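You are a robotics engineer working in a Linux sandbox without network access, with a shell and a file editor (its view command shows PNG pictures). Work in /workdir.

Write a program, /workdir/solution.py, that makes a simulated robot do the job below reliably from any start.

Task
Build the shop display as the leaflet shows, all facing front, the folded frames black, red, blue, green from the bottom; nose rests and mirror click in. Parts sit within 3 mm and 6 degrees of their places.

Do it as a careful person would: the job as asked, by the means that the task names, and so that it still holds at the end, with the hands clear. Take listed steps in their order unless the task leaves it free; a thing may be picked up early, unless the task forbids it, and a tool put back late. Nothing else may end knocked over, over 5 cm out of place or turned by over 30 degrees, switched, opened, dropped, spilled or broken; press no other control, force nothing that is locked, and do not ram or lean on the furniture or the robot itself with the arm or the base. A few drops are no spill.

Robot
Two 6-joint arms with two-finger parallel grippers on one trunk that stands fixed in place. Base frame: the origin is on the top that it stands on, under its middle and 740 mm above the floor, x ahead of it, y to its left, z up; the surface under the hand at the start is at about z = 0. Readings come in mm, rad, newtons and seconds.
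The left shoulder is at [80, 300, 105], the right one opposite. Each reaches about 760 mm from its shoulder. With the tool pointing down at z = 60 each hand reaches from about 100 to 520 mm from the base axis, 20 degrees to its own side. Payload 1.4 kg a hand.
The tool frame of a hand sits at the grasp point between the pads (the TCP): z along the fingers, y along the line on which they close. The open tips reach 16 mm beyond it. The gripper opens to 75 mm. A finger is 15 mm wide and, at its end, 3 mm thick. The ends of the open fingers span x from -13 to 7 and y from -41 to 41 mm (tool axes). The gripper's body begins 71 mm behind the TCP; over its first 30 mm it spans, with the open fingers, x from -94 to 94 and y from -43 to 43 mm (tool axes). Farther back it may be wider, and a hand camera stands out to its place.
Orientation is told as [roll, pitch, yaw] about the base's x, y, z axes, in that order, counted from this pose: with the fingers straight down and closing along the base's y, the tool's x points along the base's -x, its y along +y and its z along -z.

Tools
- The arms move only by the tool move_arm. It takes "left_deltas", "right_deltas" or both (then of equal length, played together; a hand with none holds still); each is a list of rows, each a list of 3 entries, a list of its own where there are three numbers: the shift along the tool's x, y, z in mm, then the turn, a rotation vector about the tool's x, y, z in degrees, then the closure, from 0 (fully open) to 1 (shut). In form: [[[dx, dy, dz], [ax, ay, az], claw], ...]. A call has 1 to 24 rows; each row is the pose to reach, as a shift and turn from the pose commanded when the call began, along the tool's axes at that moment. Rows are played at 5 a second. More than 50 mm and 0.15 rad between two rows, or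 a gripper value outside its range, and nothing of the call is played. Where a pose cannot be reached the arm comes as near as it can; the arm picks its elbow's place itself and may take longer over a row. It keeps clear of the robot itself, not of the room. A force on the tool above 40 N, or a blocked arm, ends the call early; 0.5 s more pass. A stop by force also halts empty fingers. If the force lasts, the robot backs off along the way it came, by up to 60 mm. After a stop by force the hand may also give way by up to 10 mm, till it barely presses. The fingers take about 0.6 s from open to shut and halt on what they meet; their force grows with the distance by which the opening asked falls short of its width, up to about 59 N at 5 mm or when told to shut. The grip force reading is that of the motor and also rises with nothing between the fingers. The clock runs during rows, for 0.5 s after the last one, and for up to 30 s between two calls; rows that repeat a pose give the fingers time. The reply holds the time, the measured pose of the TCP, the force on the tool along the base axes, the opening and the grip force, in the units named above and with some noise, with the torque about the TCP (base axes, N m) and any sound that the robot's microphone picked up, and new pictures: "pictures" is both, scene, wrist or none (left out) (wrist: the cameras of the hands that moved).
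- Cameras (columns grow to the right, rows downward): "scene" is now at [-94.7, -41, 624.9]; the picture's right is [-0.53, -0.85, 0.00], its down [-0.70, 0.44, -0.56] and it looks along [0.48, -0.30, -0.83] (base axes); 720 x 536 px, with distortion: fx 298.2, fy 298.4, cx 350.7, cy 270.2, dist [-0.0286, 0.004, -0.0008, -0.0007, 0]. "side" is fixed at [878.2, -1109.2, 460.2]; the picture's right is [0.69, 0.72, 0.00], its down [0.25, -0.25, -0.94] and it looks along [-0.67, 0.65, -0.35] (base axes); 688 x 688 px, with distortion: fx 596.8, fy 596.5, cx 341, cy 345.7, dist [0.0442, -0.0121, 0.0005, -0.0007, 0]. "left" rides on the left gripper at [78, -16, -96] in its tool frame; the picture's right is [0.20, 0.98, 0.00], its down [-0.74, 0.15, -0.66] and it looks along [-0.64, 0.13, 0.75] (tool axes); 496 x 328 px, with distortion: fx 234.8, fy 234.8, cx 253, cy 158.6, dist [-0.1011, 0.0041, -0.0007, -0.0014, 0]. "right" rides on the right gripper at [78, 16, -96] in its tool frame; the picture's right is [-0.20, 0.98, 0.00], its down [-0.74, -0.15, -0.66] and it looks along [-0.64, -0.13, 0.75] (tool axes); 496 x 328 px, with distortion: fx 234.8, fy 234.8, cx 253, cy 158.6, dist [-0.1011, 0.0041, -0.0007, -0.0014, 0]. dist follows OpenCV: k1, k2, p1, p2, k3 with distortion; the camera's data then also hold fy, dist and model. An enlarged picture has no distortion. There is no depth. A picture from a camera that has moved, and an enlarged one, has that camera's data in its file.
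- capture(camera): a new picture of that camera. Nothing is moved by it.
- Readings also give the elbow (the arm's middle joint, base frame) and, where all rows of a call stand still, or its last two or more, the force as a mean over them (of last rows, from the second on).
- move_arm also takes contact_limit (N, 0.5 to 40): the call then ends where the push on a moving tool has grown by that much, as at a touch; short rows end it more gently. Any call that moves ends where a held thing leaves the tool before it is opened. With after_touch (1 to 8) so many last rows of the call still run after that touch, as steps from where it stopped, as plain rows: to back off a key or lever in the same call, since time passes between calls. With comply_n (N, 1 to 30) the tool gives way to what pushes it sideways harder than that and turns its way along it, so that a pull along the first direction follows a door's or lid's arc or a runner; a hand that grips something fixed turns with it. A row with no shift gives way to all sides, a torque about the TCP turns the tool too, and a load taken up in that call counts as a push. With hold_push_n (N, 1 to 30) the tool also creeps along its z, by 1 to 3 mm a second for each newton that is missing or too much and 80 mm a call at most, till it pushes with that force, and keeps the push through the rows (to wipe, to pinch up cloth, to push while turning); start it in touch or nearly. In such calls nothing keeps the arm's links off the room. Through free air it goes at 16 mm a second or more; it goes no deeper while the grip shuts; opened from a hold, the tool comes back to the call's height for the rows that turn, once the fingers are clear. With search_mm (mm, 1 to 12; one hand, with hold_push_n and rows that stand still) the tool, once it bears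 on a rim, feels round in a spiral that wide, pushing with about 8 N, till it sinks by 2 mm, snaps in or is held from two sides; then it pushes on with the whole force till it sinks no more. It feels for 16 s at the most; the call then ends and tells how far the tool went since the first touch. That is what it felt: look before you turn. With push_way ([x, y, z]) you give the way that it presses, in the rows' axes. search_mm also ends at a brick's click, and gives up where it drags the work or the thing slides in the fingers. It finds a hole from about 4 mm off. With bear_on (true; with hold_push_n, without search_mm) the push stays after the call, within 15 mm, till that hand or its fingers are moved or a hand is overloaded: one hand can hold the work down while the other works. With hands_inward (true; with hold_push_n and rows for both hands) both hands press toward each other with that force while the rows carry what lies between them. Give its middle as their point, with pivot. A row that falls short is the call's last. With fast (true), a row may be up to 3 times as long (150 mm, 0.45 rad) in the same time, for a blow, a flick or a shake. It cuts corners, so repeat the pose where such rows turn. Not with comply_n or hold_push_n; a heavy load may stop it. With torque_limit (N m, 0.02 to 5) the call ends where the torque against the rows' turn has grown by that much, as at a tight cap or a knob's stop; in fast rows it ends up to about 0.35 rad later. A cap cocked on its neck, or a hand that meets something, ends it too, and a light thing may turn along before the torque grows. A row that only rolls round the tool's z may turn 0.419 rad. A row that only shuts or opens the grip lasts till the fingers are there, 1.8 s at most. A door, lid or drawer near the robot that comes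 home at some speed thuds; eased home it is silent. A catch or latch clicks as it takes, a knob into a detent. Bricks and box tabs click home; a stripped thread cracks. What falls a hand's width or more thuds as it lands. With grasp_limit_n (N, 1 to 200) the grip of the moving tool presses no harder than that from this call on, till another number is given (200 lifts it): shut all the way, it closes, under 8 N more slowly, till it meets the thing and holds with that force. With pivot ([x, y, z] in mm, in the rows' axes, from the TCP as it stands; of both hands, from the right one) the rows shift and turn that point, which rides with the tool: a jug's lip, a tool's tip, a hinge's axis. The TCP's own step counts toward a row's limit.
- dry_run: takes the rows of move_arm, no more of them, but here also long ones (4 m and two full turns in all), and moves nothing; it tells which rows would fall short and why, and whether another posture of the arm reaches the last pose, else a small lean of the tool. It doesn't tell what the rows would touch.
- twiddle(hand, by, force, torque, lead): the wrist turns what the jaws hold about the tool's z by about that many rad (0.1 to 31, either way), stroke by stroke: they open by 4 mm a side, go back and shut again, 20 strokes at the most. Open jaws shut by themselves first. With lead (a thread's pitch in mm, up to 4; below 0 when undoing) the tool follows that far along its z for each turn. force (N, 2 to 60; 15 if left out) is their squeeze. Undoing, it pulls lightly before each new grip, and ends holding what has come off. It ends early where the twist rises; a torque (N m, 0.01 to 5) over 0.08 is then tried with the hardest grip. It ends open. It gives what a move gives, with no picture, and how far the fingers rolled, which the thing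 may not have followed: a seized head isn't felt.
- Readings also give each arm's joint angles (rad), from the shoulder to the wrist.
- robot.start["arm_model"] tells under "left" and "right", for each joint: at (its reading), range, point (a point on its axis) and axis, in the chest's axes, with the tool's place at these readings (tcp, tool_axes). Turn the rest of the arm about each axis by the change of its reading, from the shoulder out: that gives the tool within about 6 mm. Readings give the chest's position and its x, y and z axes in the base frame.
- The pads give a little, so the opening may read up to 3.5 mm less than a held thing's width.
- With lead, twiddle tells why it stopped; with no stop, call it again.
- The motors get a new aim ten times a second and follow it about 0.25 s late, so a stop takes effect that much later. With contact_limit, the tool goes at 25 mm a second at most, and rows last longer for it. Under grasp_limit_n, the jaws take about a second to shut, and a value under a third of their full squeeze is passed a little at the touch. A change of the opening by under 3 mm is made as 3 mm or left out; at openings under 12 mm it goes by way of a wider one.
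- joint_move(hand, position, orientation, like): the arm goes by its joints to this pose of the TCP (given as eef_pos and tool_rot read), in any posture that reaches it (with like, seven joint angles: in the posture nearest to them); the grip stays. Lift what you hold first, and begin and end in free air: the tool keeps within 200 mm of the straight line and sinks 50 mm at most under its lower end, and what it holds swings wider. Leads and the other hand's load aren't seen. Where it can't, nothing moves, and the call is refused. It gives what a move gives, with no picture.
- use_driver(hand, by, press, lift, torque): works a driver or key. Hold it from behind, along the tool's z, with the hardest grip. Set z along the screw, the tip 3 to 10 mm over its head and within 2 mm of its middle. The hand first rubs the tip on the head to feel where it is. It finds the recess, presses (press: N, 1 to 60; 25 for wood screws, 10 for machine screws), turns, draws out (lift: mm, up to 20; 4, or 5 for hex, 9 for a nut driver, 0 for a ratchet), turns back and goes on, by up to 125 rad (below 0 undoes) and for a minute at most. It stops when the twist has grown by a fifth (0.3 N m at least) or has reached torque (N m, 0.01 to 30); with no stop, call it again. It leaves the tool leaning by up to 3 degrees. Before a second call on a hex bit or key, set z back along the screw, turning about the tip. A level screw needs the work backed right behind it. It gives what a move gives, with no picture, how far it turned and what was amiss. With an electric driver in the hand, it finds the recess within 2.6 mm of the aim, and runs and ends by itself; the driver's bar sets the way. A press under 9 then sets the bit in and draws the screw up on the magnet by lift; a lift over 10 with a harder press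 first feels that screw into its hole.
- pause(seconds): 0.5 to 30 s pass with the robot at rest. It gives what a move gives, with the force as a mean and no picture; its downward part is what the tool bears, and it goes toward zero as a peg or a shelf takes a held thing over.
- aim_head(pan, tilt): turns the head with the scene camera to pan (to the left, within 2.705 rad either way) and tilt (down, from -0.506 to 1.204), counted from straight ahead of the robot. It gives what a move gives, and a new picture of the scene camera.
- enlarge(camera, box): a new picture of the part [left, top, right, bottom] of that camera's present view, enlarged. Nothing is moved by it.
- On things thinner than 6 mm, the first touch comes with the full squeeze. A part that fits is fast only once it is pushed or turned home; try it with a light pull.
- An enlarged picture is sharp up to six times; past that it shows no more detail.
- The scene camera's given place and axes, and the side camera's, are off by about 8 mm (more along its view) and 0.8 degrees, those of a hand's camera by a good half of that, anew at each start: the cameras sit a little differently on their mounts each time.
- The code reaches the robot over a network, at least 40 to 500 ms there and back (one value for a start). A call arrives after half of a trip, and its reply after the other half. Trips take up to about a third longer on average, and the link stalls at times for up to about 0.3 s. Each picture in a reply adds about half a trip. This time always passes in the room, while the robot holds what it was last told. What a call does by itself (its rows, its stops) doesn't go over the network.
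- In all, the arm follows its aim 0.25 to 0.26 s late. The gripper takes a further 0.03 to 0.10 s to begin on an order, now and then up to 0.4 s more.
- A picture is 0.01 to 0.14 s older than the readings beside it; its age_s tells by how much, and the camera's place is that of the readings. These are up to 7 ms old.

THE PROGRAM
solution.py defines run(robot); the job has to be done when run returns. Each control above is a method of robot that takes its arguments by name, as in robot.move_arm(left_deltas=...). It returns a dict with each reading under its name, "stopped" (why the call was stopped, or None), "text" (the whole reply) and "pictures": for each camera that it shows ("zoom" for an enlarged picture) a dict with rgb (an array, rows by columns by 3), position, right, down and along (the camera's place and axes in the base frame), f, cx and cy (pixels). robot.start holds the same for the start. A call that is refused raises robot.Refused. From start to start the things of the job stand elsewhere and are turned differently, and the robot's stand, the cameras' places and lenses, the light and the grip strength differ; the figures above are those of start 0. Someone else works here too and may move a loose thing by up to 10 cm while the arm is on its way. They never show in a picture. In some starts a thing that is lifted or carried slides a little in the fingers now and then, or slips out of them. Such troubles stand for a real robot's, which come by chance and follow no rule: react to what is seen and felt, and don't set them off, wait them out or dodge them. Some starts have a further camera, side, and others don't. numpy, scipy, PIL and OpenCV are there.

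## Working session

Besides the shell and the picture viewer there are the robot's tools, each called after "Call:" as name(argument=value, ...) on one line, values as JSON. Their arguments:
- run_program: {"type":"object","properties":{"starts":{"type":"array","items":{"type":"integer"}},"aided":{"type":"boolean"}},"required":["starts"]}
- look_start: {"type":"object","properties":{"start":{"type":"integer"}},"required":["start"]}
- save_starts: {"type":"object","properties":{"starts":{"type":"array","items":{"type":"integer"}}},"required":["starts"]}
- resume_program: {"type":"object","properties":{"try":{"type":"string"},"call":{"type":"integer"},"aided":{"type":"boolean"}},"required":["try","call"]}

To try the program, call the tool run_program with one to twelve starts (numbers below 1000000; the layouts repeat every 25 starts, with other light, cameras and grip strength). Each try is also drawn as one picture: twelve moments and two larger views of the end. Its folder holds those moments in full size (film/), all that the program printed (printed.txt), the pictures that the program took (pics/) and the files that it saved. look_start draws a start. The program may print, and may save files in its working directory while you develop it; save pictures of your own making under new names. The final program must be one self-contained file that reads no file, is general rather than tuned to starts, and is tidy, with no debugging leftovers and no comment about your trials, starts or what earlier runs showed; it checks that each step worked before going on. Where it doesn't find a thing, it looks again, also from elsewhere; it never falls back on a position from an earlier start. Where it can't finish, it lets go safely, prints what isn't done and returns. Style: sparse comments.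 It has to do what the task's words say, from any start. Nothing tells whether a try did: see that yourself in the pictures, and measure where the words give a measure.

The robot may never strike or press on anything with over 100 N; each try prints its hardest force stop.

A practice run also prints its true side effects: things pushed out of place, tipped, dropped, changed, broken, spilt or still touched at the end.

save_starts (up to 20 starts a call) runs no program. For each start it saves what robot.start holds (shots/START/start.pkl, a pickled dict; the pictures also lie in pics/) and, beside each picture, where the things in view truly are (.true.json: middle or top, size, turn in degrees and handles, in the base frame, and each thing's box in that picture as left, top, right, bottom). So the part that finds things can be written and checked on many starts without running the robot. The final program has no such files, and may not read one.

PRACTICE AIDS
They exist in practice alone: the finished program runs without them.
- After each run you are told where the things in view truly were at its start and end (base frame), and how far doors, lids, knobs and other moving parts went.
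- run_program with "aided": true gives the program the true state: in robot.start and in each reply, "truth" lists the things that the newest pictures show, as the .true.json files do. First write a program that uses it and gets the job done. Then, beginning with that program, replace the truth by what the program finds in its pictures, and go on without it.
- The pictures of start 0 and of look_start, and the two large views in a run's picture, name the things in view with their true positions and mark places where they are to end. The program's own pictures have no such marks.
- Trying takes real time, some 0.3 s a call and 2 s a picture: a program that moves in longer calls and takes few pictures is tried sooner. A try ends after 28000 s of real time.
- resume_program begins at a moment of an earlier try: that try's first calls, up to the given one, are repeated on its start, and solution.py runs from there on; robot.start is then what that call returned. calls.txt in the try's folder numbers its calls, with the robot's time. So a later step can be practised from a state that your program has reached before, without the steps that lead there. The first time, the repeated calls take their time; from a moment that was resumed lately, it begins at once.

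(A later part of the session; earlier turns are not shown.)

```bash
cd /workdir && cat final.sh && ls && wc -l src/* solution.py && diff <(cat old/final_047.py) solution.py | head
```

```text
#!/bin/bash
cd /workdir
cat src/[a-z]_*.py src/run.txt | grep -v '^ *self\.say(' | grep -v '# dev$' > ${1:-solution.py}
python -c "import ast;ast.parse(open('${1:-solution.py}').read())"
build.sh
dev.json
exp
final.sh
old
pics
runs
shots
solution.py
src
start0
tmp
   140 src/a_kin.py
   501 src/b_vision.py
   138 src/c_parts.py
   405 src/d_arm.py
   246 src/e_rig.py
   703 src/f_job.py
     6 src/run.txt
  2116 solution.py
  4255 total
```

```bash
cd /workdir && cat src/f_job.py
```

```text
# ---------------------------------------------------------------- how each part is held and fitted

PADS = np.array([[0, 0, 8.0]])
Grip = namedtuple('Grip', 'T thick gape')


def leaned(part, T, degrees):
    """The part's pose with its front tipped up, and its lowest corner as high as before."""
    R = ry(-degrees)
    return T @ pose([-R[0, 2] * part.shape.middle[2], 0, part.shape.low[2] - (part.shape.hull.corners @ R[2]).min()], R)


def grips(pads, yaws, tilts, thick, gape, frame=np.eye(4)):
    """The plainest first: the tool's pose in the part's frame, the width between the pads, and the opening around it."""
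    found = [(2 * k + 6 * i + abs(tilt - tilts[0]) / 3, pose(pad, rz(yaw) @ ry(tilt) @ DOWN) @ pose([0, 0, -8]))
             for k, pad in enumerate(pads) for i, yaw in enumerate(yaws) for tilt in tilts]
    return [Grip(frame @ T, thick, gape) for _, T in sorted(found, key=lambda grip: grip[0])]


class Way:
    """How a kind of part is handled.

    back: how far the fingers reach over it; pull: the lift that frees it from its holder;
    entry: how far above its seat it first can touch; leans: the angles at which it goes in;
    hover: how far above that it is lined up; play: how closely; proud: how high it may stand once it is in;
    squeeze: the force of the grip; snaps: whether it is to click in.
    """

    def __init__(self, grips, back, pull, entry, leans=(0,), hover=4.5, play=0.55, proud=2.8, squeeze=200, snaps=False):
        self.grips, self.back, self.pull, self.entry, self.leans = grips, back, pull, entry, leans
        self.hover, self.play, self.proud, self.squeeze, self.snaps = hover, play, proud, squeeze, snaps


WAYS = {
    'panel': Way(grips([(22, 0, 32), (-5, 0, 60)], [0], [0, 8, -8], 8, 26), 42, 26, 12),
    'shelf': Way(grips([(0, y, 10.5) for y in (0, -25, 25, -48, 48, -62)], [90, -90], [0, -10, 10, -20, 20, -28], 44, 55),
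                 16, 16, 10.2, (0, 3, 6)),
    'rest': Way(grips([(0, 0, 16.5)], [90, -90], [0, -10, 10, -20], 11, 22) + grips([(-1, 0, 11)], [0], [-25, -35], 20, 31),
                18, 14, 5, play=0.35, snaps=True),
    'plate': Way(grips([(0, 0, 29), (0, 25, 29)], [-90, 90], [0, -10, 10, -20, -30], 4, 16), 22, 20, 12),
    'header': Way(grips([(0, 75, 55), (0, 86, 48)], [-90], [-65, -55, -75], 4, 20), 24, 26, 22, hover=7),
    'mirror': Way(grips([(0, 8, 12), (0, 2, 22)], [-90], [-55, -50, -60], 7.4, 22, MIRROR_DISC), 25, 18, 12,
                  play=0.7, proud=6, snaps=True),
    'frame': Way(grips([(-6, y, 35) for y in (-48, 48, -58, 58)], [-90], [-15, -25, -5, -35, -45], 12.5, 23),
                 18, 12, 7, (0, 3, 6), hover=5.5, squeeze=10),
}
HEADER_FROM_ABOVE = grips([(0, y, 60) for y in (-60, -45, -30, -15)], [90], [0, -10, -20], 4, 20)
BY_HINGE = [grip for grip in WAYS['frame'].grips if grip.T[1, 3] > 0]
ASTRIDE = Grip(pose([1.1, 0, 18.6], ry(-12) @ DOWN) @ pose([-5, 0, -16]), 8, 22)
ASKEW = pose([0.5, 0, 0], rz(1.5))  # keeps the tip of a frame's outer temple off the shelf's rear lip
GLIDE = np.array([1, 1, 0, 0, 0, 170])
OFFSETS = pixel_grid((-3, -3), (3.1, 3.1), 0.25)
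HANDOVER = pose([320, -55, 90], rz(15))
SEATS = {
    'panel': [pose([-11.5, MIDDLE + side * PANEL_Y, 0]) for side in (1, -1)],
    'shelf': [pose([93.6 - RUN * level, MIDDLE, 16 + RISE * level]) for level in range(4)],
    'rest': [pose([12, 0, SLAB])] * 4,
    'plate': [pose([132, MIDDLE, -12])],
    'header': [pose([-127.5, MIDDLE, 139])],
    'mirror': [pose([-90, 100, 0])],
    'frame': [pose()] * 4,
}
REGRIPPED = ('shelf', 'rest', 'frame')
CARRIERS = {'rest': 'shelf', 'frame': 'rest'}
SPOTS = {'shelf': [(x, -55, yaw) for yaw in (0, 40) for x in (235, 205, 265)],
         'frame': [(x, y, 90) for x in (215, 245) for y in range(-130, 41, 17)]}
LOOKOUTS = [(300, -680), (380, -20), (210, -690), (380, -660), (300, -320), (220, -60)]
PARKED = {'right': np.array([-1.0, 0, 1.5, 1.4, 1.57, 0]), 'left': np.array([-0.4, 0, 1.5, 1.4, 1.57, 0])}


def kind_of(part):
    return 'frame' if part.name in FRAME_COLOURS else part.name


def way_of(part):
    return WAYS[kind_of(part)]


def kit(name):
    """New bodies for a thing, or for a holder with what it holds."""
    root = Node(name, None if name in KITS else SHAPES[name])
    return [Node(part, SHAPES[part], pose(place), root) for part, *place in KITS.get(name, [])] or [root]


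def in_grip(part, shift, turn):
    """Covariance of a held part that may have shifted and turned, in the tool's axes, about the pads."""
    R, p = part.T[:3, :3], part.T[:3, 3] - [0, 0, 8]
    A = np.kron(np.eye(2), R.T)
    A[:3, 3:] = R.T @ np.cross(np.eye(3), p).T
    return A @ spread(shift, turn) @ A.T


def feet(part):
    corners = part.shape.hull.corners
    return corners[corners[:, 2] < part.shape.low[2] + 2.1]


def misfit(part, goal):
    """How far the part's feet lie from where they would be at the goal: the most sideways, and the mean height."""
    d = apply(part.world(), feet(part)) - apply(goal, feet(part))
    return np.linalg.norm(d[:, :2], axis=1).max(), d[:, 2].mean()


def astray(part, goal):
    """How far the part's middle lies from where it would be at the goal, and by how many degrees it is turned."""
    d = step_of(goal @ pose(part.shape.middle), part.world() @ pose(part.shape.middle))
    return np.linalg.norm(d[:3]), math.degrees(np.linalg.norm(d[3:]))


# ---------------------------------------------------------------- the job

class Job:
    def __init__(self, robot):
        self.rig = Rig(robot)
        self.belief, self.things = self.rig.belief, self.rig.things
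        self.right, self.left = self.rig.arms
        self.fitted, self.clicked, self.tries = {}, set(), Counter()
        self.unseen, self.missing = [], []
        self.origins, self.targets, self.spare, self.rated = {}, {}, {}, {}
        self.tried, self.failed = None, Counter()

    @property
    def mishaps(self):
        return Trouble, self.rig.robot.Refused, ValueError, LookupError, cv2.error

    @property
    def plinth(self):
        return self.loose('plinth')[0]

    def loose(self, name):
        return [thing for thing in self.things if thing.name == name and thing not in self.fitted.values()]

    def seat(self, kind, level):
        return Node('seat', None, SEATS[kind][level], self.fitted[CARRIERS[kind], level] if kind in CARRIERS else self.plinth)

    def other(self, arm):
        return self.left if arm is self.right else self.right

    def park(self, arm):
        if np.abs(arm.q - PARKED[arm.side]).max() > 0.1:
            arm.travel(PARKED[arm.side])

    # ------------------------------------------------------------ finding things

    def hover(self, place):
        """Brings the right hand's camera over a place; tells whether there was room for that."""
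        arm = self.right
        away = unit((place - arm.chain.point[0]) * [1, 1, 0])
        R = rz(math.degrees(math.atan2(away[1], away[0]))) @ ry(-10) @ DOWN
        tall_things_known = all(len(bodies) < 3 for bodies, _ in self.missing)
        self.park(self.left)
        for height in (150, 200, 250) if tall_things_known else (250,):
            q = arm.hand.joints(pose(place - 0.36 * height * away + UP * height, R))[0]
            with contextlib.suppress(Trouble):
                if arm.room(q, self.rig.obstacles(arm)) > 15:
                    arm.travel(q)
                    return True
        return False

    def vantages(self, first):
        """Views of the bench: as the arms stand, then with the right arm here and there."""
        yield self.rig.survey()
        for place in np.array([*first, *LOOKOUTS]) @ np.eye(2, 3):
            if self.hover(place):
                self.rig.call('pause', seconds=0.5)
                yield [self.rig.picture(self.right.camera, place + 130 * np.vstack([np.eye(2, 3), -np.eye(2, 3)]))] + self.rig.survey()

    def explore(self):
        """Finds what is missing, anywhere on the bench."""
        upset = []
        for k, views in enumerate(self.vantages([place for _, place in self.missing if place])):
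            for bodies, place in list(self.missing):
                stray = place and not bodies[0].parent
                as_laid_out = not stray and self.rig.find(bodies, views, False)
                if as_laid_out or (stray or k > 2) and self.rig.find(bodies, views, True):
                    self.say('note', 'found', k, bodies[0].name, bodies[0].world()[:3, 3], heading(bodies[0].world())) if k or place else 0
                    self.missing.remove((bodies, place))
                    self.things += bodies
                    upset += [] if as_laid_out else bodies[:1]
                    for body in bodies[1:]:
                        self.belief.reset(body, spread([0.4, 0.4, 0.3], 0.4))
            if not self.missing:
                break
        if self.missing:
            raise Trouble('could not find: ' + ', '.join(bodies[0].name for bodies, _ in self.missing))
        for body in upset:
            self.hover(body.world()[:3, 3])
            self.verify(self.right, body)

    def seek(self, part):
        """Looks from elsewhere at a part that was not seen in its place; if it is not there, it or its holder counts as missing."""
        group = [thing for thing in self.things if thing.line()[-1] is part.line()[-1]]
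        if part.parent:
            self.hover(part.world()[:3, 3])
            if self.confirm(self.right, part):
                return
            if self.rig.look(self.right, group[0]).share(*group) > 0.4:
                group = [part]
                part.attach(None)
        self.things[:] = [thing for thing in self.things if thing not in group]
        self.missing.append((group, tuple(part.world()[:2, 3])))

    def glance(self, arm, target, yaw=0, tilt=0):
        """Looks down on things well known, which tells the arm's errors."""
        q = arm.hand.joints(pose(np.r_[target[:2], 150], rz(yaw) @ ry(tilt) @ DOWN))[0]
        if arm.room(q, self.rig.obstacles(arm)) < ROOM:
            self.park(self.other(arm))
        arm.travel(q)
        arm.settle(arm.q)
        self.rig.learn([self.rig.picture(arm.camera)], self.things)

    def confirm(self, arm, part):
        """Checks that the part is where it is thought to be, or near there."""
        held, node = isinstance(part.parent, Hand), part if part in self.belief.spans else part.parent
        for wide in (False, True):
            if held:
                shift, turn = ([6, 0.5, 6], [1.5, 8, 1.5]) if wide else ([0.4, 0.1, 0.4], [0.2, 0.5, 0.2])
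                self.belief.loosen(part, in_grip(part, shift, turn))
            elif wide:
                self.belief.loosen(node, spread([8, 8, 5], [4, 4, 6]) if node.parent else spread([8, 8, 0.5], [1, 1, 6]))
            if self.rig.look(arm, part).firmness(part) > 0.45:
                return True
        self.belief.reset(node, in_grip(part, [1.5, 0.3, 1.5], [0.5, 2, 0.5]) if held else spread(1, 1))
        return False

    def doubt(self, part, trouble):
        """Breaks off the step; the part will be sought anew, unless a hand holds it."""
        self.unseen += [] if isinstance(part.parent, Hand) else [part]
        raise Trouble(trouble)

    def verify(self, arm, part):
        if not self.confirm(arm, part):
            self.doubt(part, f'the {part.name} is not where it should be')

    # ------------------------------------------------------------ choosing grips

    def rate(self, arm, part, grip, T, lift, floor=0):
        """Room, up to 7, that a grip leaves with the part at T: lifted, set down, and let go. It stops at the floor."""
        obstacles = self.rig.obstacles(arm, [part] + self.right.bodies() + self.left.bodies())
        merit, q = 7, None
        for at, back, width in ((raised(T, lift), 0, grip.thick), (T, 0, grip.gape), (T, way_of(part).back, grip.gape)):
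            q, miss = arm.hand.joints(backed(at @ grip.T, back), q)
            merit = min(merit, 0.5 * arm.slack(q), 20 * (q[2] - 0.5), 7.5 - miss if back else 120 * arm.chain.margin(q) + 0.5 - 10 * miss)
            if merit > floor:
                outline = arm.outline(q, width)
                merit = min(merit, distance(outline[:4], obstacles + [(part.shape, at)], 8), 4 * distance(outline[4:], obstacles, 8) + 2)
            if merit <= floor:
                break
        return merit

    def rate_seat(self, arm, part, grip, T):
        """The like room at a seat, and the lean of the part that gives it."""
        way, key = way_of(part), (arm, len(self.things), grip.T.tobytes(), T.tobytes())
        if key not in self.rated:
            best = 0, 0
            for lean in way.leans:
                if best[0] < 7 - lean / 3:
                    best = max(best, (self.rate(arm, part, grip, leaned(part, T, lean), way.entry + 2.5, best[0]) - lean / 3, lean))
            if way.snaps and best[0]:
                best = min(best[0], 2 + arm.strength(arm.hand.joints(T @ grip.T)[0], T[:3, 3]) / 8), 0
            self.rated[key] = best
        return self.rated[key]

    def choose(self, arm, part, start, end, options=None):
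        """The room and the grip with which the part is best taken at one pose and set at another; failed grips count less."""
        way, best = way_of(part), (0.5, None)
        for grip in options or way.grips:
            trust = 0.7 ** self.failed[part, grip.T.tobytes()]
            floor = (best[0] + 0.3) / trust
            merit = self.rate_seat(arm, part, grip, end)[0] if floor < 7 else 0
            if merit > floor:
                merit = min(merit, self.rate(arm, part, grip, start, way.pull, floor))
            if merit > floor:
                best = merit * trust, grip
        return best

    def spots(self, part):
        """Free places where the part may be set down for a while."""
        def free(spot):
            holder = next((thing for thing in self.things if spot.parent and thing.parent is spot.parent), None)
            others = [(thing.shape, raised(thing.world(), 20)) for thing in self.things if thing not in (part, holder)]
            return distance([(part.shape, raised(spot.world(), 20))], others, 14) > 13

        spots = [Node('spot', None, pose([x, y, 0], rz(yaw))) for x, y, yaw in SPOTS.get(kind_of(part), [])]
        return list(filter(free, spots + [spot for taken, spot in self.origins.items() if taken.name == part.name]))

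    def detour(self, part, rating, floor):
        """The room, hand, grip and spot for moving the part to where the rating is better than the floor."""
        best = floor, None, None, None
        for spot in self.spots(part):
            there = 0 if best[1] and best[0] >= 5 else rating(spot.world())
            for arm in self.rig.arms:
                if there > best[0] + 0.3:
                    merit, grip = self.choose(arm, part, part.world(), spot.world())
                    best = max(best, (min(merit, there), arm, grip, spot), key=lambda plan: plan[0])
        return best

    # ------------------------------------------------------------ handling
< truncated lines 301-411 >
...y if seat.parent else 1.5)
            angle = poised(offset)[1]
            self.say('hover', lean, offset, step_of(poised(offset)[0], arm.hand.T), self.belief.doubt(part, seat))
            arm.dip(angle * misfit(part, goal(max(rim - 3, lowest)))[1])
            landed = (apply(part.world(), feet(part)) - apply(goal(0), feet(part))).mean(0)
            self.say('dipped', landed - UP * rim, arm.force)
            if not rim and landed[2] < way.proud and (not seat.parent or misfit(part, goal(0))[0] < 1 + 0.25 * attempt):
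                return
            if on_show and landed[2] >= way.proud:
                raise Trouble(f'a temple of the {part.name} frame has swung out and stands on the lip')
            if rim and landed[2] < rim - 1.2:
                if part.name == 'header':
                    rim, above = 0, 4.5  # it can slide along its slots, so it is lined up anew just above their floor
                    arm.slide(raised(poised(np.zeros(2))[0], 1), 1.5)
                    continue
                arm.slide(goal(-1) @ inv(part.T), 1.5)
                self.say('lowered', step_of(goal(0), part.world()), arm.force)
                if misfit(part, goal(0))[1] < way.proud:
                    return
            odds[np.abs(OFFSETS - landed[:2]).max(-1) < 0.65] *= 0.3
            if misfit(part, goal(rim))[1] < -3:
                arm.slide(raised(arm.hand.T, -misfit(part, goal(rim))[1]))
            arm.dip(-angle * 4)
        raise Trouble(f'the {part.name} does not go in')

    def press(self, arm, part):
        """Pushes the part down, each time harder, till it is heard to snap in."""
        point = part.world()[:3, 3]
        most = arm.strength(arm.q, point)
        for force in *range(14, most, 6), most, most:
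            if 'snap' not in self.rig.heard:
                arm.push(force, point)
                self.say('press', force, arm.hand.T[:3, 3], arm.force, self.rig.heard)
        if 'snap' in self.rig.heard:
            self.clicked.add(part)

    def tamp(self, arm, part):
        """Presses a rest home with the fingertips astride its top, in a posture that can push harder than a grip."""
        self.say('note', 'tamp')
        arm.grip(ASTRIDE.thick)
        self.approach(arm, part, ASTRIDE, 8)
        self.press(arm, part)
        arm.grip(ASTRIDE.gape)
        arm.slide(backed(arm.hand.T, 18))

    def make_room(self, arm, seat):
        """Tugs the plinth a little, by the panel just set into it, if the display would stand in the arm's way.

        The farther its back lies to the right, the more room the hand has at the top shelf, and the less the upper arm.
        """
        base, force = self.plinth.parent, 15
        x, y, _ = home = base.T[:3, 3].copy()
        if max(320, 630 - x) < 4 * heading(base.T) - y < x + 58:
            return
        shift = np.array([max(302 - x, 0), min(-343 - y, 0), 0])
        x, y, _ = place = home + shift * min(1, 37 / max(np.linalg.norm(shift), 1))
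        goal, hold = pose(place, rz(np.clip((min(351, x + 62) + y) / 4, -3, 5))), inv(base.T) @ arm.hand.T
        arm.load.parent, arm.load.T = seat.parent, seat.T.copy()
        self.belief.reset(arm.load, spread(0.5, 0.5))
        for _ in range(30):
            rest, before = gap(base.T, goal) * GLIDE, arm.hand.T
            if np.linalg.norm(rest) < 9 or force > 40:
                break
            pull = force * unit(rest) * GLIDE
            arm.tug(base.T @ hold, pull[:3], pull[5] + np.cross(base.T[:3, 3] - before[:3, 3], pull[:3])[2])
            base.T = nudge(base.T, gap(before, arm.hand.T) * [1, 1, 0, 0, 0, 0])
            self.belief.loosen(base, spread([3, 3, 0], [0, 0, 1.5]))
            self.rig.look(arm, self.plinth)
            gone = np.linalg.norm(rest - gap(base.T, goal) * GLIDE)
            self.say('haul', force, 'gone', gone, base.T[:3, 3], heading(base.T), step_of(arm.load.world() @ arm.hold.T, arm.hand.T), self.rig.heard)
            force += np.clip(0.35 * (7 - gone), -5, 2.5)

    def set_down(self, arm, spot=None):
        """Puts the load on a spot; without one, on the free spot that is reached best."""
        part, grip = arm.load, arm.hold._replace(T=inv(arm.load.T))
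        spot = spot or max(self.spots(part), key=lambda spot: self.rate_seat(arm, part, grip, spot.world())[0], default=None)
        if not spot:
            raise Trouble(f'there is no place to put the {part.name}')
        self.insert(arm, spot)
        self.leave(arm, spot)

    def fold(self, arm, part):
        """Pinches a standing frame by its outer temple's hinge, which folds that temple in."""
        self.grasp(arm, part, self.choose(arm, part, part.world(), part.world(), BY_HINGE)[1])
        self.leave(arm, self.origins[part])

    def shift(self, part, rating, floor):
        """Moves the part to a spot with a better rating, if there is one."""
        _, arm, grip, spot = self.detour(part, rating, floor)
        if arm:
            self.say('relay', _, spot.world()[:3, 3], heading(spot.world()))
            self.pick(arm, part, grip)
            self.set_down(arm, spot)

    def fetch(self, arm, parts, seat):
        """Picks the first of the parts for which there is room; if need be, one is moved to a better place first."""
        def rating(part, T):
            return self.choose(arm, part, T, seat.world())[0]

        merits = []
        while len(merits) < len(parts) and max(merits, default=0) < 5:
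            merits.append(rating(parts[len(merits)], parts[len(merits)].world()))
        part = parts[int(np.argmax(merits))]
        self.say('plan', part.name, max(merits), part.world()[:3, 3])
        if max(merits) < 4 and part.name in ('shelf', 'rest'):
            self.shift(part, lambda T: rating(part, T), max(merits) + 1)
        self.pick(arm, part, self.choose(arm, part, part.world(), seat.world())[1])

    def hand_over(self, part, seat):
        """The right hand takes the header from its holder and gives it to the left one, which alone reaches its seat."""
        if not self.right.load:
            self.pick(self.right, part, self.choose(self.right, part, part.world(), HANDOVER, HEADER_FROM_ABOVE)[1])
        self.park(self.left)
        self.right.travel(self.right.hand.joints(HANDOVER @ inv(part.T))[0])
        self.right.settle(self.right.q)
        self.grasp(self.left, part, self.choose(self.left, part, part.world(), seat.world())[1])
        self.release(self.right)

    def queue(self, kind, level):
        """The loose parts for a seat, the farthest first, but for the one that is best kept for the top seat."""
        parts = sorted(self.loose(FRAME_COLOURS[level] if kind == 'frame' else kind), key=lambda part: -part.world()[0, 3])
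        if kind not in ('shelf', 'rest'):
            return parts
        if kind not in self.spare:
            top = self.seat(kind, 3).world()
            self.spare[kind] = max(parts[::-1], key=lambda part: self.choose(self.right, part, part.world(), top)[0])
        others = [part for part in parts if part is not self.spare[kind]]
        return others if others and (kind == 'shelf' or level) else sorted(parts, key=lambda part: part not in others)

    def sits(self, part, seat):
        """Whether the part is home; after every placing that was not, a little more is let pass."""
        shift, turn = astray(part, seat.world())
        if way_of(part).snaps:
            return part in self.clicked
        return shift < 1.5 + 0.4 * self.tries[part] and turn < 3 + self.tries[part]

    # ------------------------------------------------------------ the leaflet's steps

    def expect(self, *names):
        self.missing += [(kit(name), None) for name in names]

    def calibrate(self):
        shelves = np.mean([shelf.world()[:3, 3] for shelf in self.loose('shelf')], 0)
        self.glance(self.left, self.loose('strip')[0].world()[:3, 3] + [30, 40, 0], -40)
        self.glance(self.left, shelves + [0, 60, 0], -95, -25)
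        self.park(self.left)
        self.glance(self.right, shelves)
        self.glance(self.right, apply(self.plinth.world(), [-20, 0, 0]), 40)

    def install(self, kind, level):
        """Fits a part to a seat. One that is there already but does not sit well is taken out and fitted anew."""
        arm, seat = self.left if kind in ('header', 'mirror') else self.right, self.seat(kind, level)
        there = [part for part in self.things
                 if kind_of(part) == kind and part.parent is seat.parent and astray(part, seat.world())[0] < 25]
        if not (there and self.sits(there[0], seat)):
            if kind == 'header' and not there and not arm.load:
                self.hand_over(self.loose(kind)[0], seat)
            if not arm.load:
                self.fetch(arm, there or self.queue(kind, level), seat)
            self.park(self.other(arm))
            there, self.rig.heard = [arm.load], ''
            self.insert(arm, seat)
            if WAYS[kind].snaps:
                self.press(arm, arm.load)
            if (kind, level) == ('panel', 1):
                with contextlib.suppress(Trouble):
                    self.make_room(arm, seat)
            self.tries[arm.load] += 1
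            self.leave(arm, seat)
            for _ in range(3):
                if kind == 'rest' and there[0] not in self.clicked:
                    self.tamp(arm, there[0])
        if not self.sits(there[0], seat):
            raise Trouble(f'the {there[0].name} does not sit well')
        self.fitted[kind, level] = there[0]
        self.belief.reset(there[0], spread(0.3, 0.3))

    def stage(self, level):
        """Brings a frame that the header would put out of reach to the free bench on the other side."""
        part, seat = self.loose(FRAME_COLOURS[level])[0], self.seat('frame', level).world()

        def rating(T):
            self.things += [Node(name, SHAPES[name], SEATS[name][0], self.plinth) for name in ('header', 'mirror')]
            merit = self.choose(self.right, part, T, seat)[0]
            del self.things[-2:]
            return merit

        merit = rating(part.world())
        self.say('later', part.name, merit)
        if merit < 6.4:
            self.shift(part, rating, merit + 0.25)

    def inspect(self, kind, level):
        part, seat = self.fitted[kind, level], self.seat(kind, level)
        self.belief.loosen(part, spread([0.7, 2.5, 0.7], 0.7))
        seen = self.confirm(self.right, part)
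        shift, turn = astray(part, seat.world())
        self.say('inspected', part.name, seen, shift, turn)
        if not (seen and (shift < 2.1 and turn < 5 or self.sits(part, seat))):
            del self.fitted[kind, level]
            self.unseen += [] if seen else [part]
            raise Trouble(f'the {part.name} has shifted')

    def review(self):
        """Looks again at the parts that later work can shift, after fitting anew those that it has shifted."""
        places = [('header', 0)] + [('frame', level) for level in range(4)]
        for place in places:
            if place not in self.fitted:
                self.install(*place)
        self.hover(apply(self.plinth.world(), [20, MIDDLE, 110]))
        for place in places:
            self.inspect(*place)

    def steps(self):
        def all_of(kind):
            return [('install', kind, level) for level in range(len(SEATS[kind]))]

        return [('expect', 'strip', 'plinth', 'rack', 'header', 'plate', *['shelf'] * 4), ('calibrate',),
                *all_of('panel'), *all_of('shelf'), *all_of('rest'), ('expect', *FRAME_COLOURS),
                *all_of('plate'), *[('stage', level) for level in range(4)],
                *all_of('header'), *all_of('mirror'), *all_of('frame'), ('review',)]

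    # ------------------------------------------------------------ when things go wrong

    def withdraw(self, arm):
        """Gets the hand clear of what it was at. A load that is gone is first sought in the seat or holder under the hand."""
        part = arm.load
        if part and (part.parent is not arm.hand or not arm.holds()):
            if part.parent is arm.hand:
                places = [self.origins[part], self.targets.get(part, self.origins[part])]
                under = min(places, key=lambda place: astray(part, place.world())[0])
                if astray(part, under.world())[0] < 90:
                    part.parent, part.T = under.parent, under.T.copy()
                else:
                    part.parent, part.T = None, pose(part.world()[:3, 3] * [1, 1, 0])
                self.belief.reset(part, spread(1.5, 1.5))
                self.unseen.append(part)
            self.release(arm)
        if arm.room(arm.q, self.rig.obstacles(arm)) < 8:
            with contextlib.suppress(Trouble):
                arm.slide(raised(arm.hand.T, 20) if arm.load else backed(arm.hand.T, 20))

    def recover(self):
        self.rated.clear()
        self.failed[self.tried] += 1
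        self.tried = None
        self.rig.call('pause', seconds=1)
        for arm in self.right, self.left:
            self.withdraw(arm)
        for arm, part in [(arm, arm.load) for arm in self.rig.arms if arm.load and kind_of(arm.load) in REGRIPPED]:
            self.set_down(arm)
            if kind_of(part) == 'frame':
                self.fold(arm, part)
        while self.unseen:
            self.seek(self.unseen[0])
            del self.unseen[0]

    def attempt(self, name, *arguments):
        """Does a step, anew after every trouble; tells whether it came off."""
        failures = 0
        while failures < 7:
            try:
                if failures:
                    self.recover()
                if self.missing:
                    self.explore()
                getattr(self, name)(*arguments)
                return True
            except self.mishaps as trouble:
                self.say('trouble', trouble)
                print(f'trouble: {trouble}')
                failures += 4 if self.missing else 1
        return False

    def lay_down(self, arm):
        """Lowers the load onto whatever is under it, and lets go."""
        for _ in range(10):
            room = distance([arm.load.placed()], self.rig.obstacles(arm), 40)
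            if room > 1:
                with contextlib.suppress(Trouble):
                    arm.slide(raised(arm.hand.T, -room))
        arm.load.attach(None)
        self.release(arm)

    def finish(self):
        """Puts down what is still held, takes the hands away and tells what is not done."""
        for arm in self.left, self.right:
            for action in self.withdraw, self.set_down, self.lay_down, self.park:
                with contextlib.suppress(*self.mishaps):
                    if arm.load or action in (self.withdraw, self.park):
                        action(arm)
        undone = [f'{kind} {level + 1}' for kind in SEATS for level in range(len(SEATS[kind])) if (kind, level) not in self.fitted]
        print('not done: ' + ', '.join(undone) if undone else 'the display is built')
```

```bash
cd /workdir && ls shots | head -40 && cat exp/pg.py | head -60 && cat exp/chk.py
```

```text
0
1
10
11
2
3
4
5
6
7
8
9
from pm import *
rng=np.random.default_rng(int(sys.argv[1]))
print('                  '+' '*20+' '.join('%3s'%(k[:2]+str(l)) for k,l in order[2:]))
for _ in range(40):
    x,y,a=rng.uniform(250,325),rng.uniform(-355,-298),rng.uniform(-11,11)
    P=np.array([x,y,a]); tug=not max(320,630-x)<4*a-y<x+58
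    if tug:
        s=np.array([max(302-x,0),min(-343-y,0)]); x,y=np.array([x,y])+s*min(1,37/max(np.linalg.norm(s),1))
        G=np.array([x,y,np.clip((min(351,x+62)+y)/4,-3,5)]); d=(G-P)*[1,1,3]; n=np.linalg.norm(d)
        G=G-(G-P)*min(1,6/n)
    else: G=P
    print('%4d %4d %4d -> %4d %4d %4d %s  '%(*P,*G,'T' if tug else ' '),' '.join('  .' if m>6.5 else '%3.1f'%m for m in merits(G,order[2:])),flush=True)
"""Reads 'truly, at the end' lines on stdin; prints each part's offset from its seat in the plinth's axes."""
import sys,re,numpy as np
def check(things):
    p,pyaw=[(m,t) for n,m,t in things if 'plinth' in n][0]
    lv=[(93.6-58*k,-15,22+30*k+20) for k in range(4)]
    seats={'panel':[(-11.5,68,95),(-11.5,-98,95)],'shelf':lv,'header':[(-127.5,-15,194)],'plate':[(132,-15,25.5)],
           'rest':[(x+12,y,z+6) for x,y,z in lv],'frame':[(x+7.7,y,z+dz) for (x,y,z),dz in zip(lv,(21,20,23,21))]}
    sh=sorted([m for n,m,t in things if 'shelf' in n],key=lambda m:m[2])
    yaw=np.radians(pyaw-90)
    if len(sh)==4 and sh[0][2]>30:
        y2=np.arctan2(*np.polyfit(range(4),-np.array(sh)[:,1::-1],1)[0]); yaw=np.clip(y2,yaw-0.009,yaw+0.009)
    R=np.array([[np.cos(yaw),-np.sin(yaw),0],[np.sin(yaw),np.cos(yaw),0],[0,0,1]])
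    out=[]
    for n,m,t in things:
        k=next((k for k in seats if k in n),None)
        if not k: continue
        l=R.T@(np.array(m)-[p[0],p[1],0]); d=min((l-s for s in seats[k]),key=np.linalg.norm)
        out.append((np.linalg.norm(d),k,d,t-pyaw))
    return out
if __name__=='__main__':
  for line in sys.stdin:
    things=[(n.strip(),eval(m),float(t)) for n,m,t in re.findall(r'([a-z ]+) middle (\[.*?\]), turned (-?[\d.]+)',line)]
    if not things: continue
    out=check(things)
    print(line.split()[0],len(out),'parts; worst:',' '.join('%s %.1f[%.1f %.1f %.1f]'%(k,e,*d) for e,k,d,t in sorted(out,key=lambda o:-o[0])[:3]),'turn',max(abs(o[3]) for o in out))
```

```bash
cd /workdir && sed -n 298,414p src/f_job.py
```

```text
        return best

    # ------------------------------------------------------------ handling

    def approach(self, arm, part, grip, distance):
        """Lines the hand up at a distance from the part, and slides it on."""
        arm.travel(arm.reached([backed(part.world() @ grip.T, distance + more) for more in (22, 12, 5)]))
        arm.settle(arm.q)
        for back, tolerance in ((distance, 2), (0, 1)):
            self.verify(arm, part)
            goal = backed(part.world() @ grip.T, back)
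            arm.slide(backed(goal, 1.5))
            arm.trim(goal, goal[:3, 2], PADS, tolerance)

    def grasp(self, arm, part, grip):
        """Closes the hand on the part."""
        if not grip:
            self.doubt(part, f'no grip reaches the {part.name}')
        way, self.tried = way_of(part), (part, grip.T.tobytes())
        if arm.opening > grip.gape + 4:
            arm.grip(grip.gape)
        arm.width = grip.gape
        self.approach(arm, part, grip, way.back)
        self.say('grasp', part.name, step_of(part.world() @ grip.T, arm.hand.T))
        arm.grip(0, way.squeeze)
        self.say('closed', arm.opening)
        if not max(grip.thick - 4.5, 0.4 * grip.thick) < arm.opening < grip.thick + 4:
            arm.grip(grip.gape)
            arm.slide(backed(arm.hand.T, way.back))
            raise Trouble(f'the fingers missed the {part.name}')
        off = step_of(part.world() @ grip.T, arm.hand.T) * [1, 0, 1, 0, 1, 0]
        if not isinstance(part.parent, Hand):
            self.origins[part] = Node('spot', None, part.T, part.parent)
        part.parent, part.T, arm.load, arm.hold = arm.hand, inv(moved(grip.T, off)), part, grip
        self.belief.reset(part, in_grip(part, [0.8, 0.4, 0.8], [1, 1.2, 1]))

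    def pick(self, arm, part, grip):
        self.park(self.other(arm))
        self.grasp(arm, part, grip)
        arm.slide(raised(arm.hand.T, way_of(part).pull), 2.5)
        if not self.confirm(arm, part) and not arm.holds():
            raise Trouble(f'the {part.name} did not come along')
        self.say('held', step_of(inv(grip.T), part.T))

    def release(self, arm):
        """Lets go of the load and draws the fingers back."""
        back, arm.load = way_of(arm.load).back, None
        arm.grip(arm.hold.thick)
        arm.grip(arm.hold.gape)
        arm.slide(backed(arm.hand.T, back))

    def leave(self, arm, seat):
        """Leaves the load in its seat and sees where it has come to rest."""
        part = arm.load
        part.parent, part.T = seat.parent, seat.T.copy()
        self.belief.reset(part, spread(1.5, 1.5))
        self.release(arm)
        if part not in self.clicked:
            self.verify(arm, part)
        self.say('seated', part.name, step_of(seat.T, part.T), 1.0, self.rig.heard)

    def insert(self, arm, seat):
        """Lines the load up over its seat and lowers it in; where it lands on the rim, the next try goes beside that."""
        part, way = arm.load, way_of(arm.load)
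        self.targets[part] = seat
        lean = self.rate_seat(arm, part, arm.hold._replace(T=inv(part.T)), seat.world())[1]
        on_show = seat.parent and kind_of(part) == 'frame'
        rim, lowest, skew = (0, 0.5, ASKEW) if on_show else (way.entry if seat.parent else 0, -1.5, pose())
        odds, above = np.exp(-(OFFSETS ** 2).sum(-1) / 2), way.hover

        def goal(height):
            return raised(leaned(part, seat.world() @ skew, lean), height)

        def look():
            before = inv(seat.world()) @ part.world()
            if seat.parent:
                self.belief.loosen(seat.line()[-1], spread([0.2, 0.2, 0], [0, 0, 0.08]))
            self.confirm(arm, part)
            if not arm.holds():
                raise Trouble(f'the {part.name} has slipped out of the fingers')
            group = [thing for thing in self.things if thing.line()[-1] is seat.line()[-1]]
            if group and self.rig.latest.share(*group) < 0.4:
                self.doubt(group[0], f'the {group[0].name} is not where it should be')
            return misfit(part, seat.world() @ before)[0]

        def poised(offset):
            """The tool's pose from which a dip brings the part to its seat, and the angle of a dip by one millimetre."""
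            q = arm.hand.joints(pose(np.r_[offset, 0]) @ goal(max(rim - 1, 0)) @ inv(part.T), arm.q)[0]
            heights = [apply(arm.hand.links(q - np.eye(6)[1] * angle)[1] @ part.T, feet(part))[:, 2] for angle in (0, 0.01)]
            angle = 0.01 / (heights[1] - heights[0]).mean()
            return arm.hand.links(q - np.eye(6)[1] * angle * above)[1], angle

        def line_up(offset, tolerance):
            """A load that is caught on something is lifted, and is lined up that much higher."""
            nonlocal above
            while not arm.trim(poised(offset)[0], -UP, apply(part.T, feet(part)), tolerance, dipping=True) and above < 13:
                self.say('note', 'caught', above)
                above += 3
                arm.dip(-poised(offset)[1] * 4)
                look()

        if seat.parent and kind_of(part) in REGRIPPED and arm.hand.joints(goal(0) @ inv(part.T))[1] > 2:
            raise Trouble(f'the {part.name} is held so that its seat is out of reach')
        arm.travel(arm.reached([goal(way.entry + more) @ inv(part.T) for more in (12, 8, 5)]))
        arm.settle(arm.q, 1.7)
        look()
        arm.slide(raised(poised(np.zeros(2))[0], 1))
        for attempt in range(9):
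            offset = OFFSETS[np.unravel_index(cv2.blur(odds, (5, 5)).argmax(), odds.shape)] * (rim > 0)
            for tolerance in (1, 0.7, 0.7) if seat.parent else ():
                line_up(offset, tolerance)
                if look() < 0.7:
                    break
            line_up(offset, way.play if seat.parent else 1.5)
            angle = poised(offset)[1]
            self.say('hover', lean, offset, step_of(poised(offset)[0], arm.hand.T), self.belief.doubt(part, seat))
            arm.dip(angle * misfit(part, goal(max(rim - 3, lowest)))[1])
```

```bash
cd /workdir && ./final.sh && cp solution.py old/final_048.py && cp -r src old/src_048 && diff old/final_047.py solution.py; python -c "import solution"
```

```text
1874c1874,1877
<         """Tugs the plinth along, by the panel just set into it, if the top shelf would come too near the shoulder."""
---
>         """Tugs the plinth a little, by the panel just set into it, if the display would stand in the arm's way.
> 
>         The farther its back lies to the right, the more room the hand has at the top shelf, and the less the upper arm.
>         """
1876,1877c1879,1880
<         home, yaw = base.T[:3, 3].copy(), heading(base.T)
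<         if home[0] - home[1] + 4 * yaw > 630 and home[1] - 4 * yaw < -320:
---
>         x, y, _ = home = base.T[:3, 3].copy()
>         if max(320, 630 - x) < 4 * heading(base.T) - y < x + 58:
1879,1880c1882,1884
<         shift = np.array([max(302 - home[0], 0), min(-343 - home[1], 0), 0])
<         goal, hold = pose(home + shift * min(1, 37 / max(np.linalg.norm(shift), 1)), rz(2)), inv(base.T) @ arm.hand.T
---
>         shift = np.array([max(302 - x, 0), min(-343 - y, 0), 0])
>         x, y, _ = place = home + shift * min(1, 37 / max(np.linalg.norm(shift), 1))
>         goal, hold = pose(place, rz(np.clip((min(351, x + 62) + y) / 4, -3, 5))), inv(base.T) @ arm.hand.T
```

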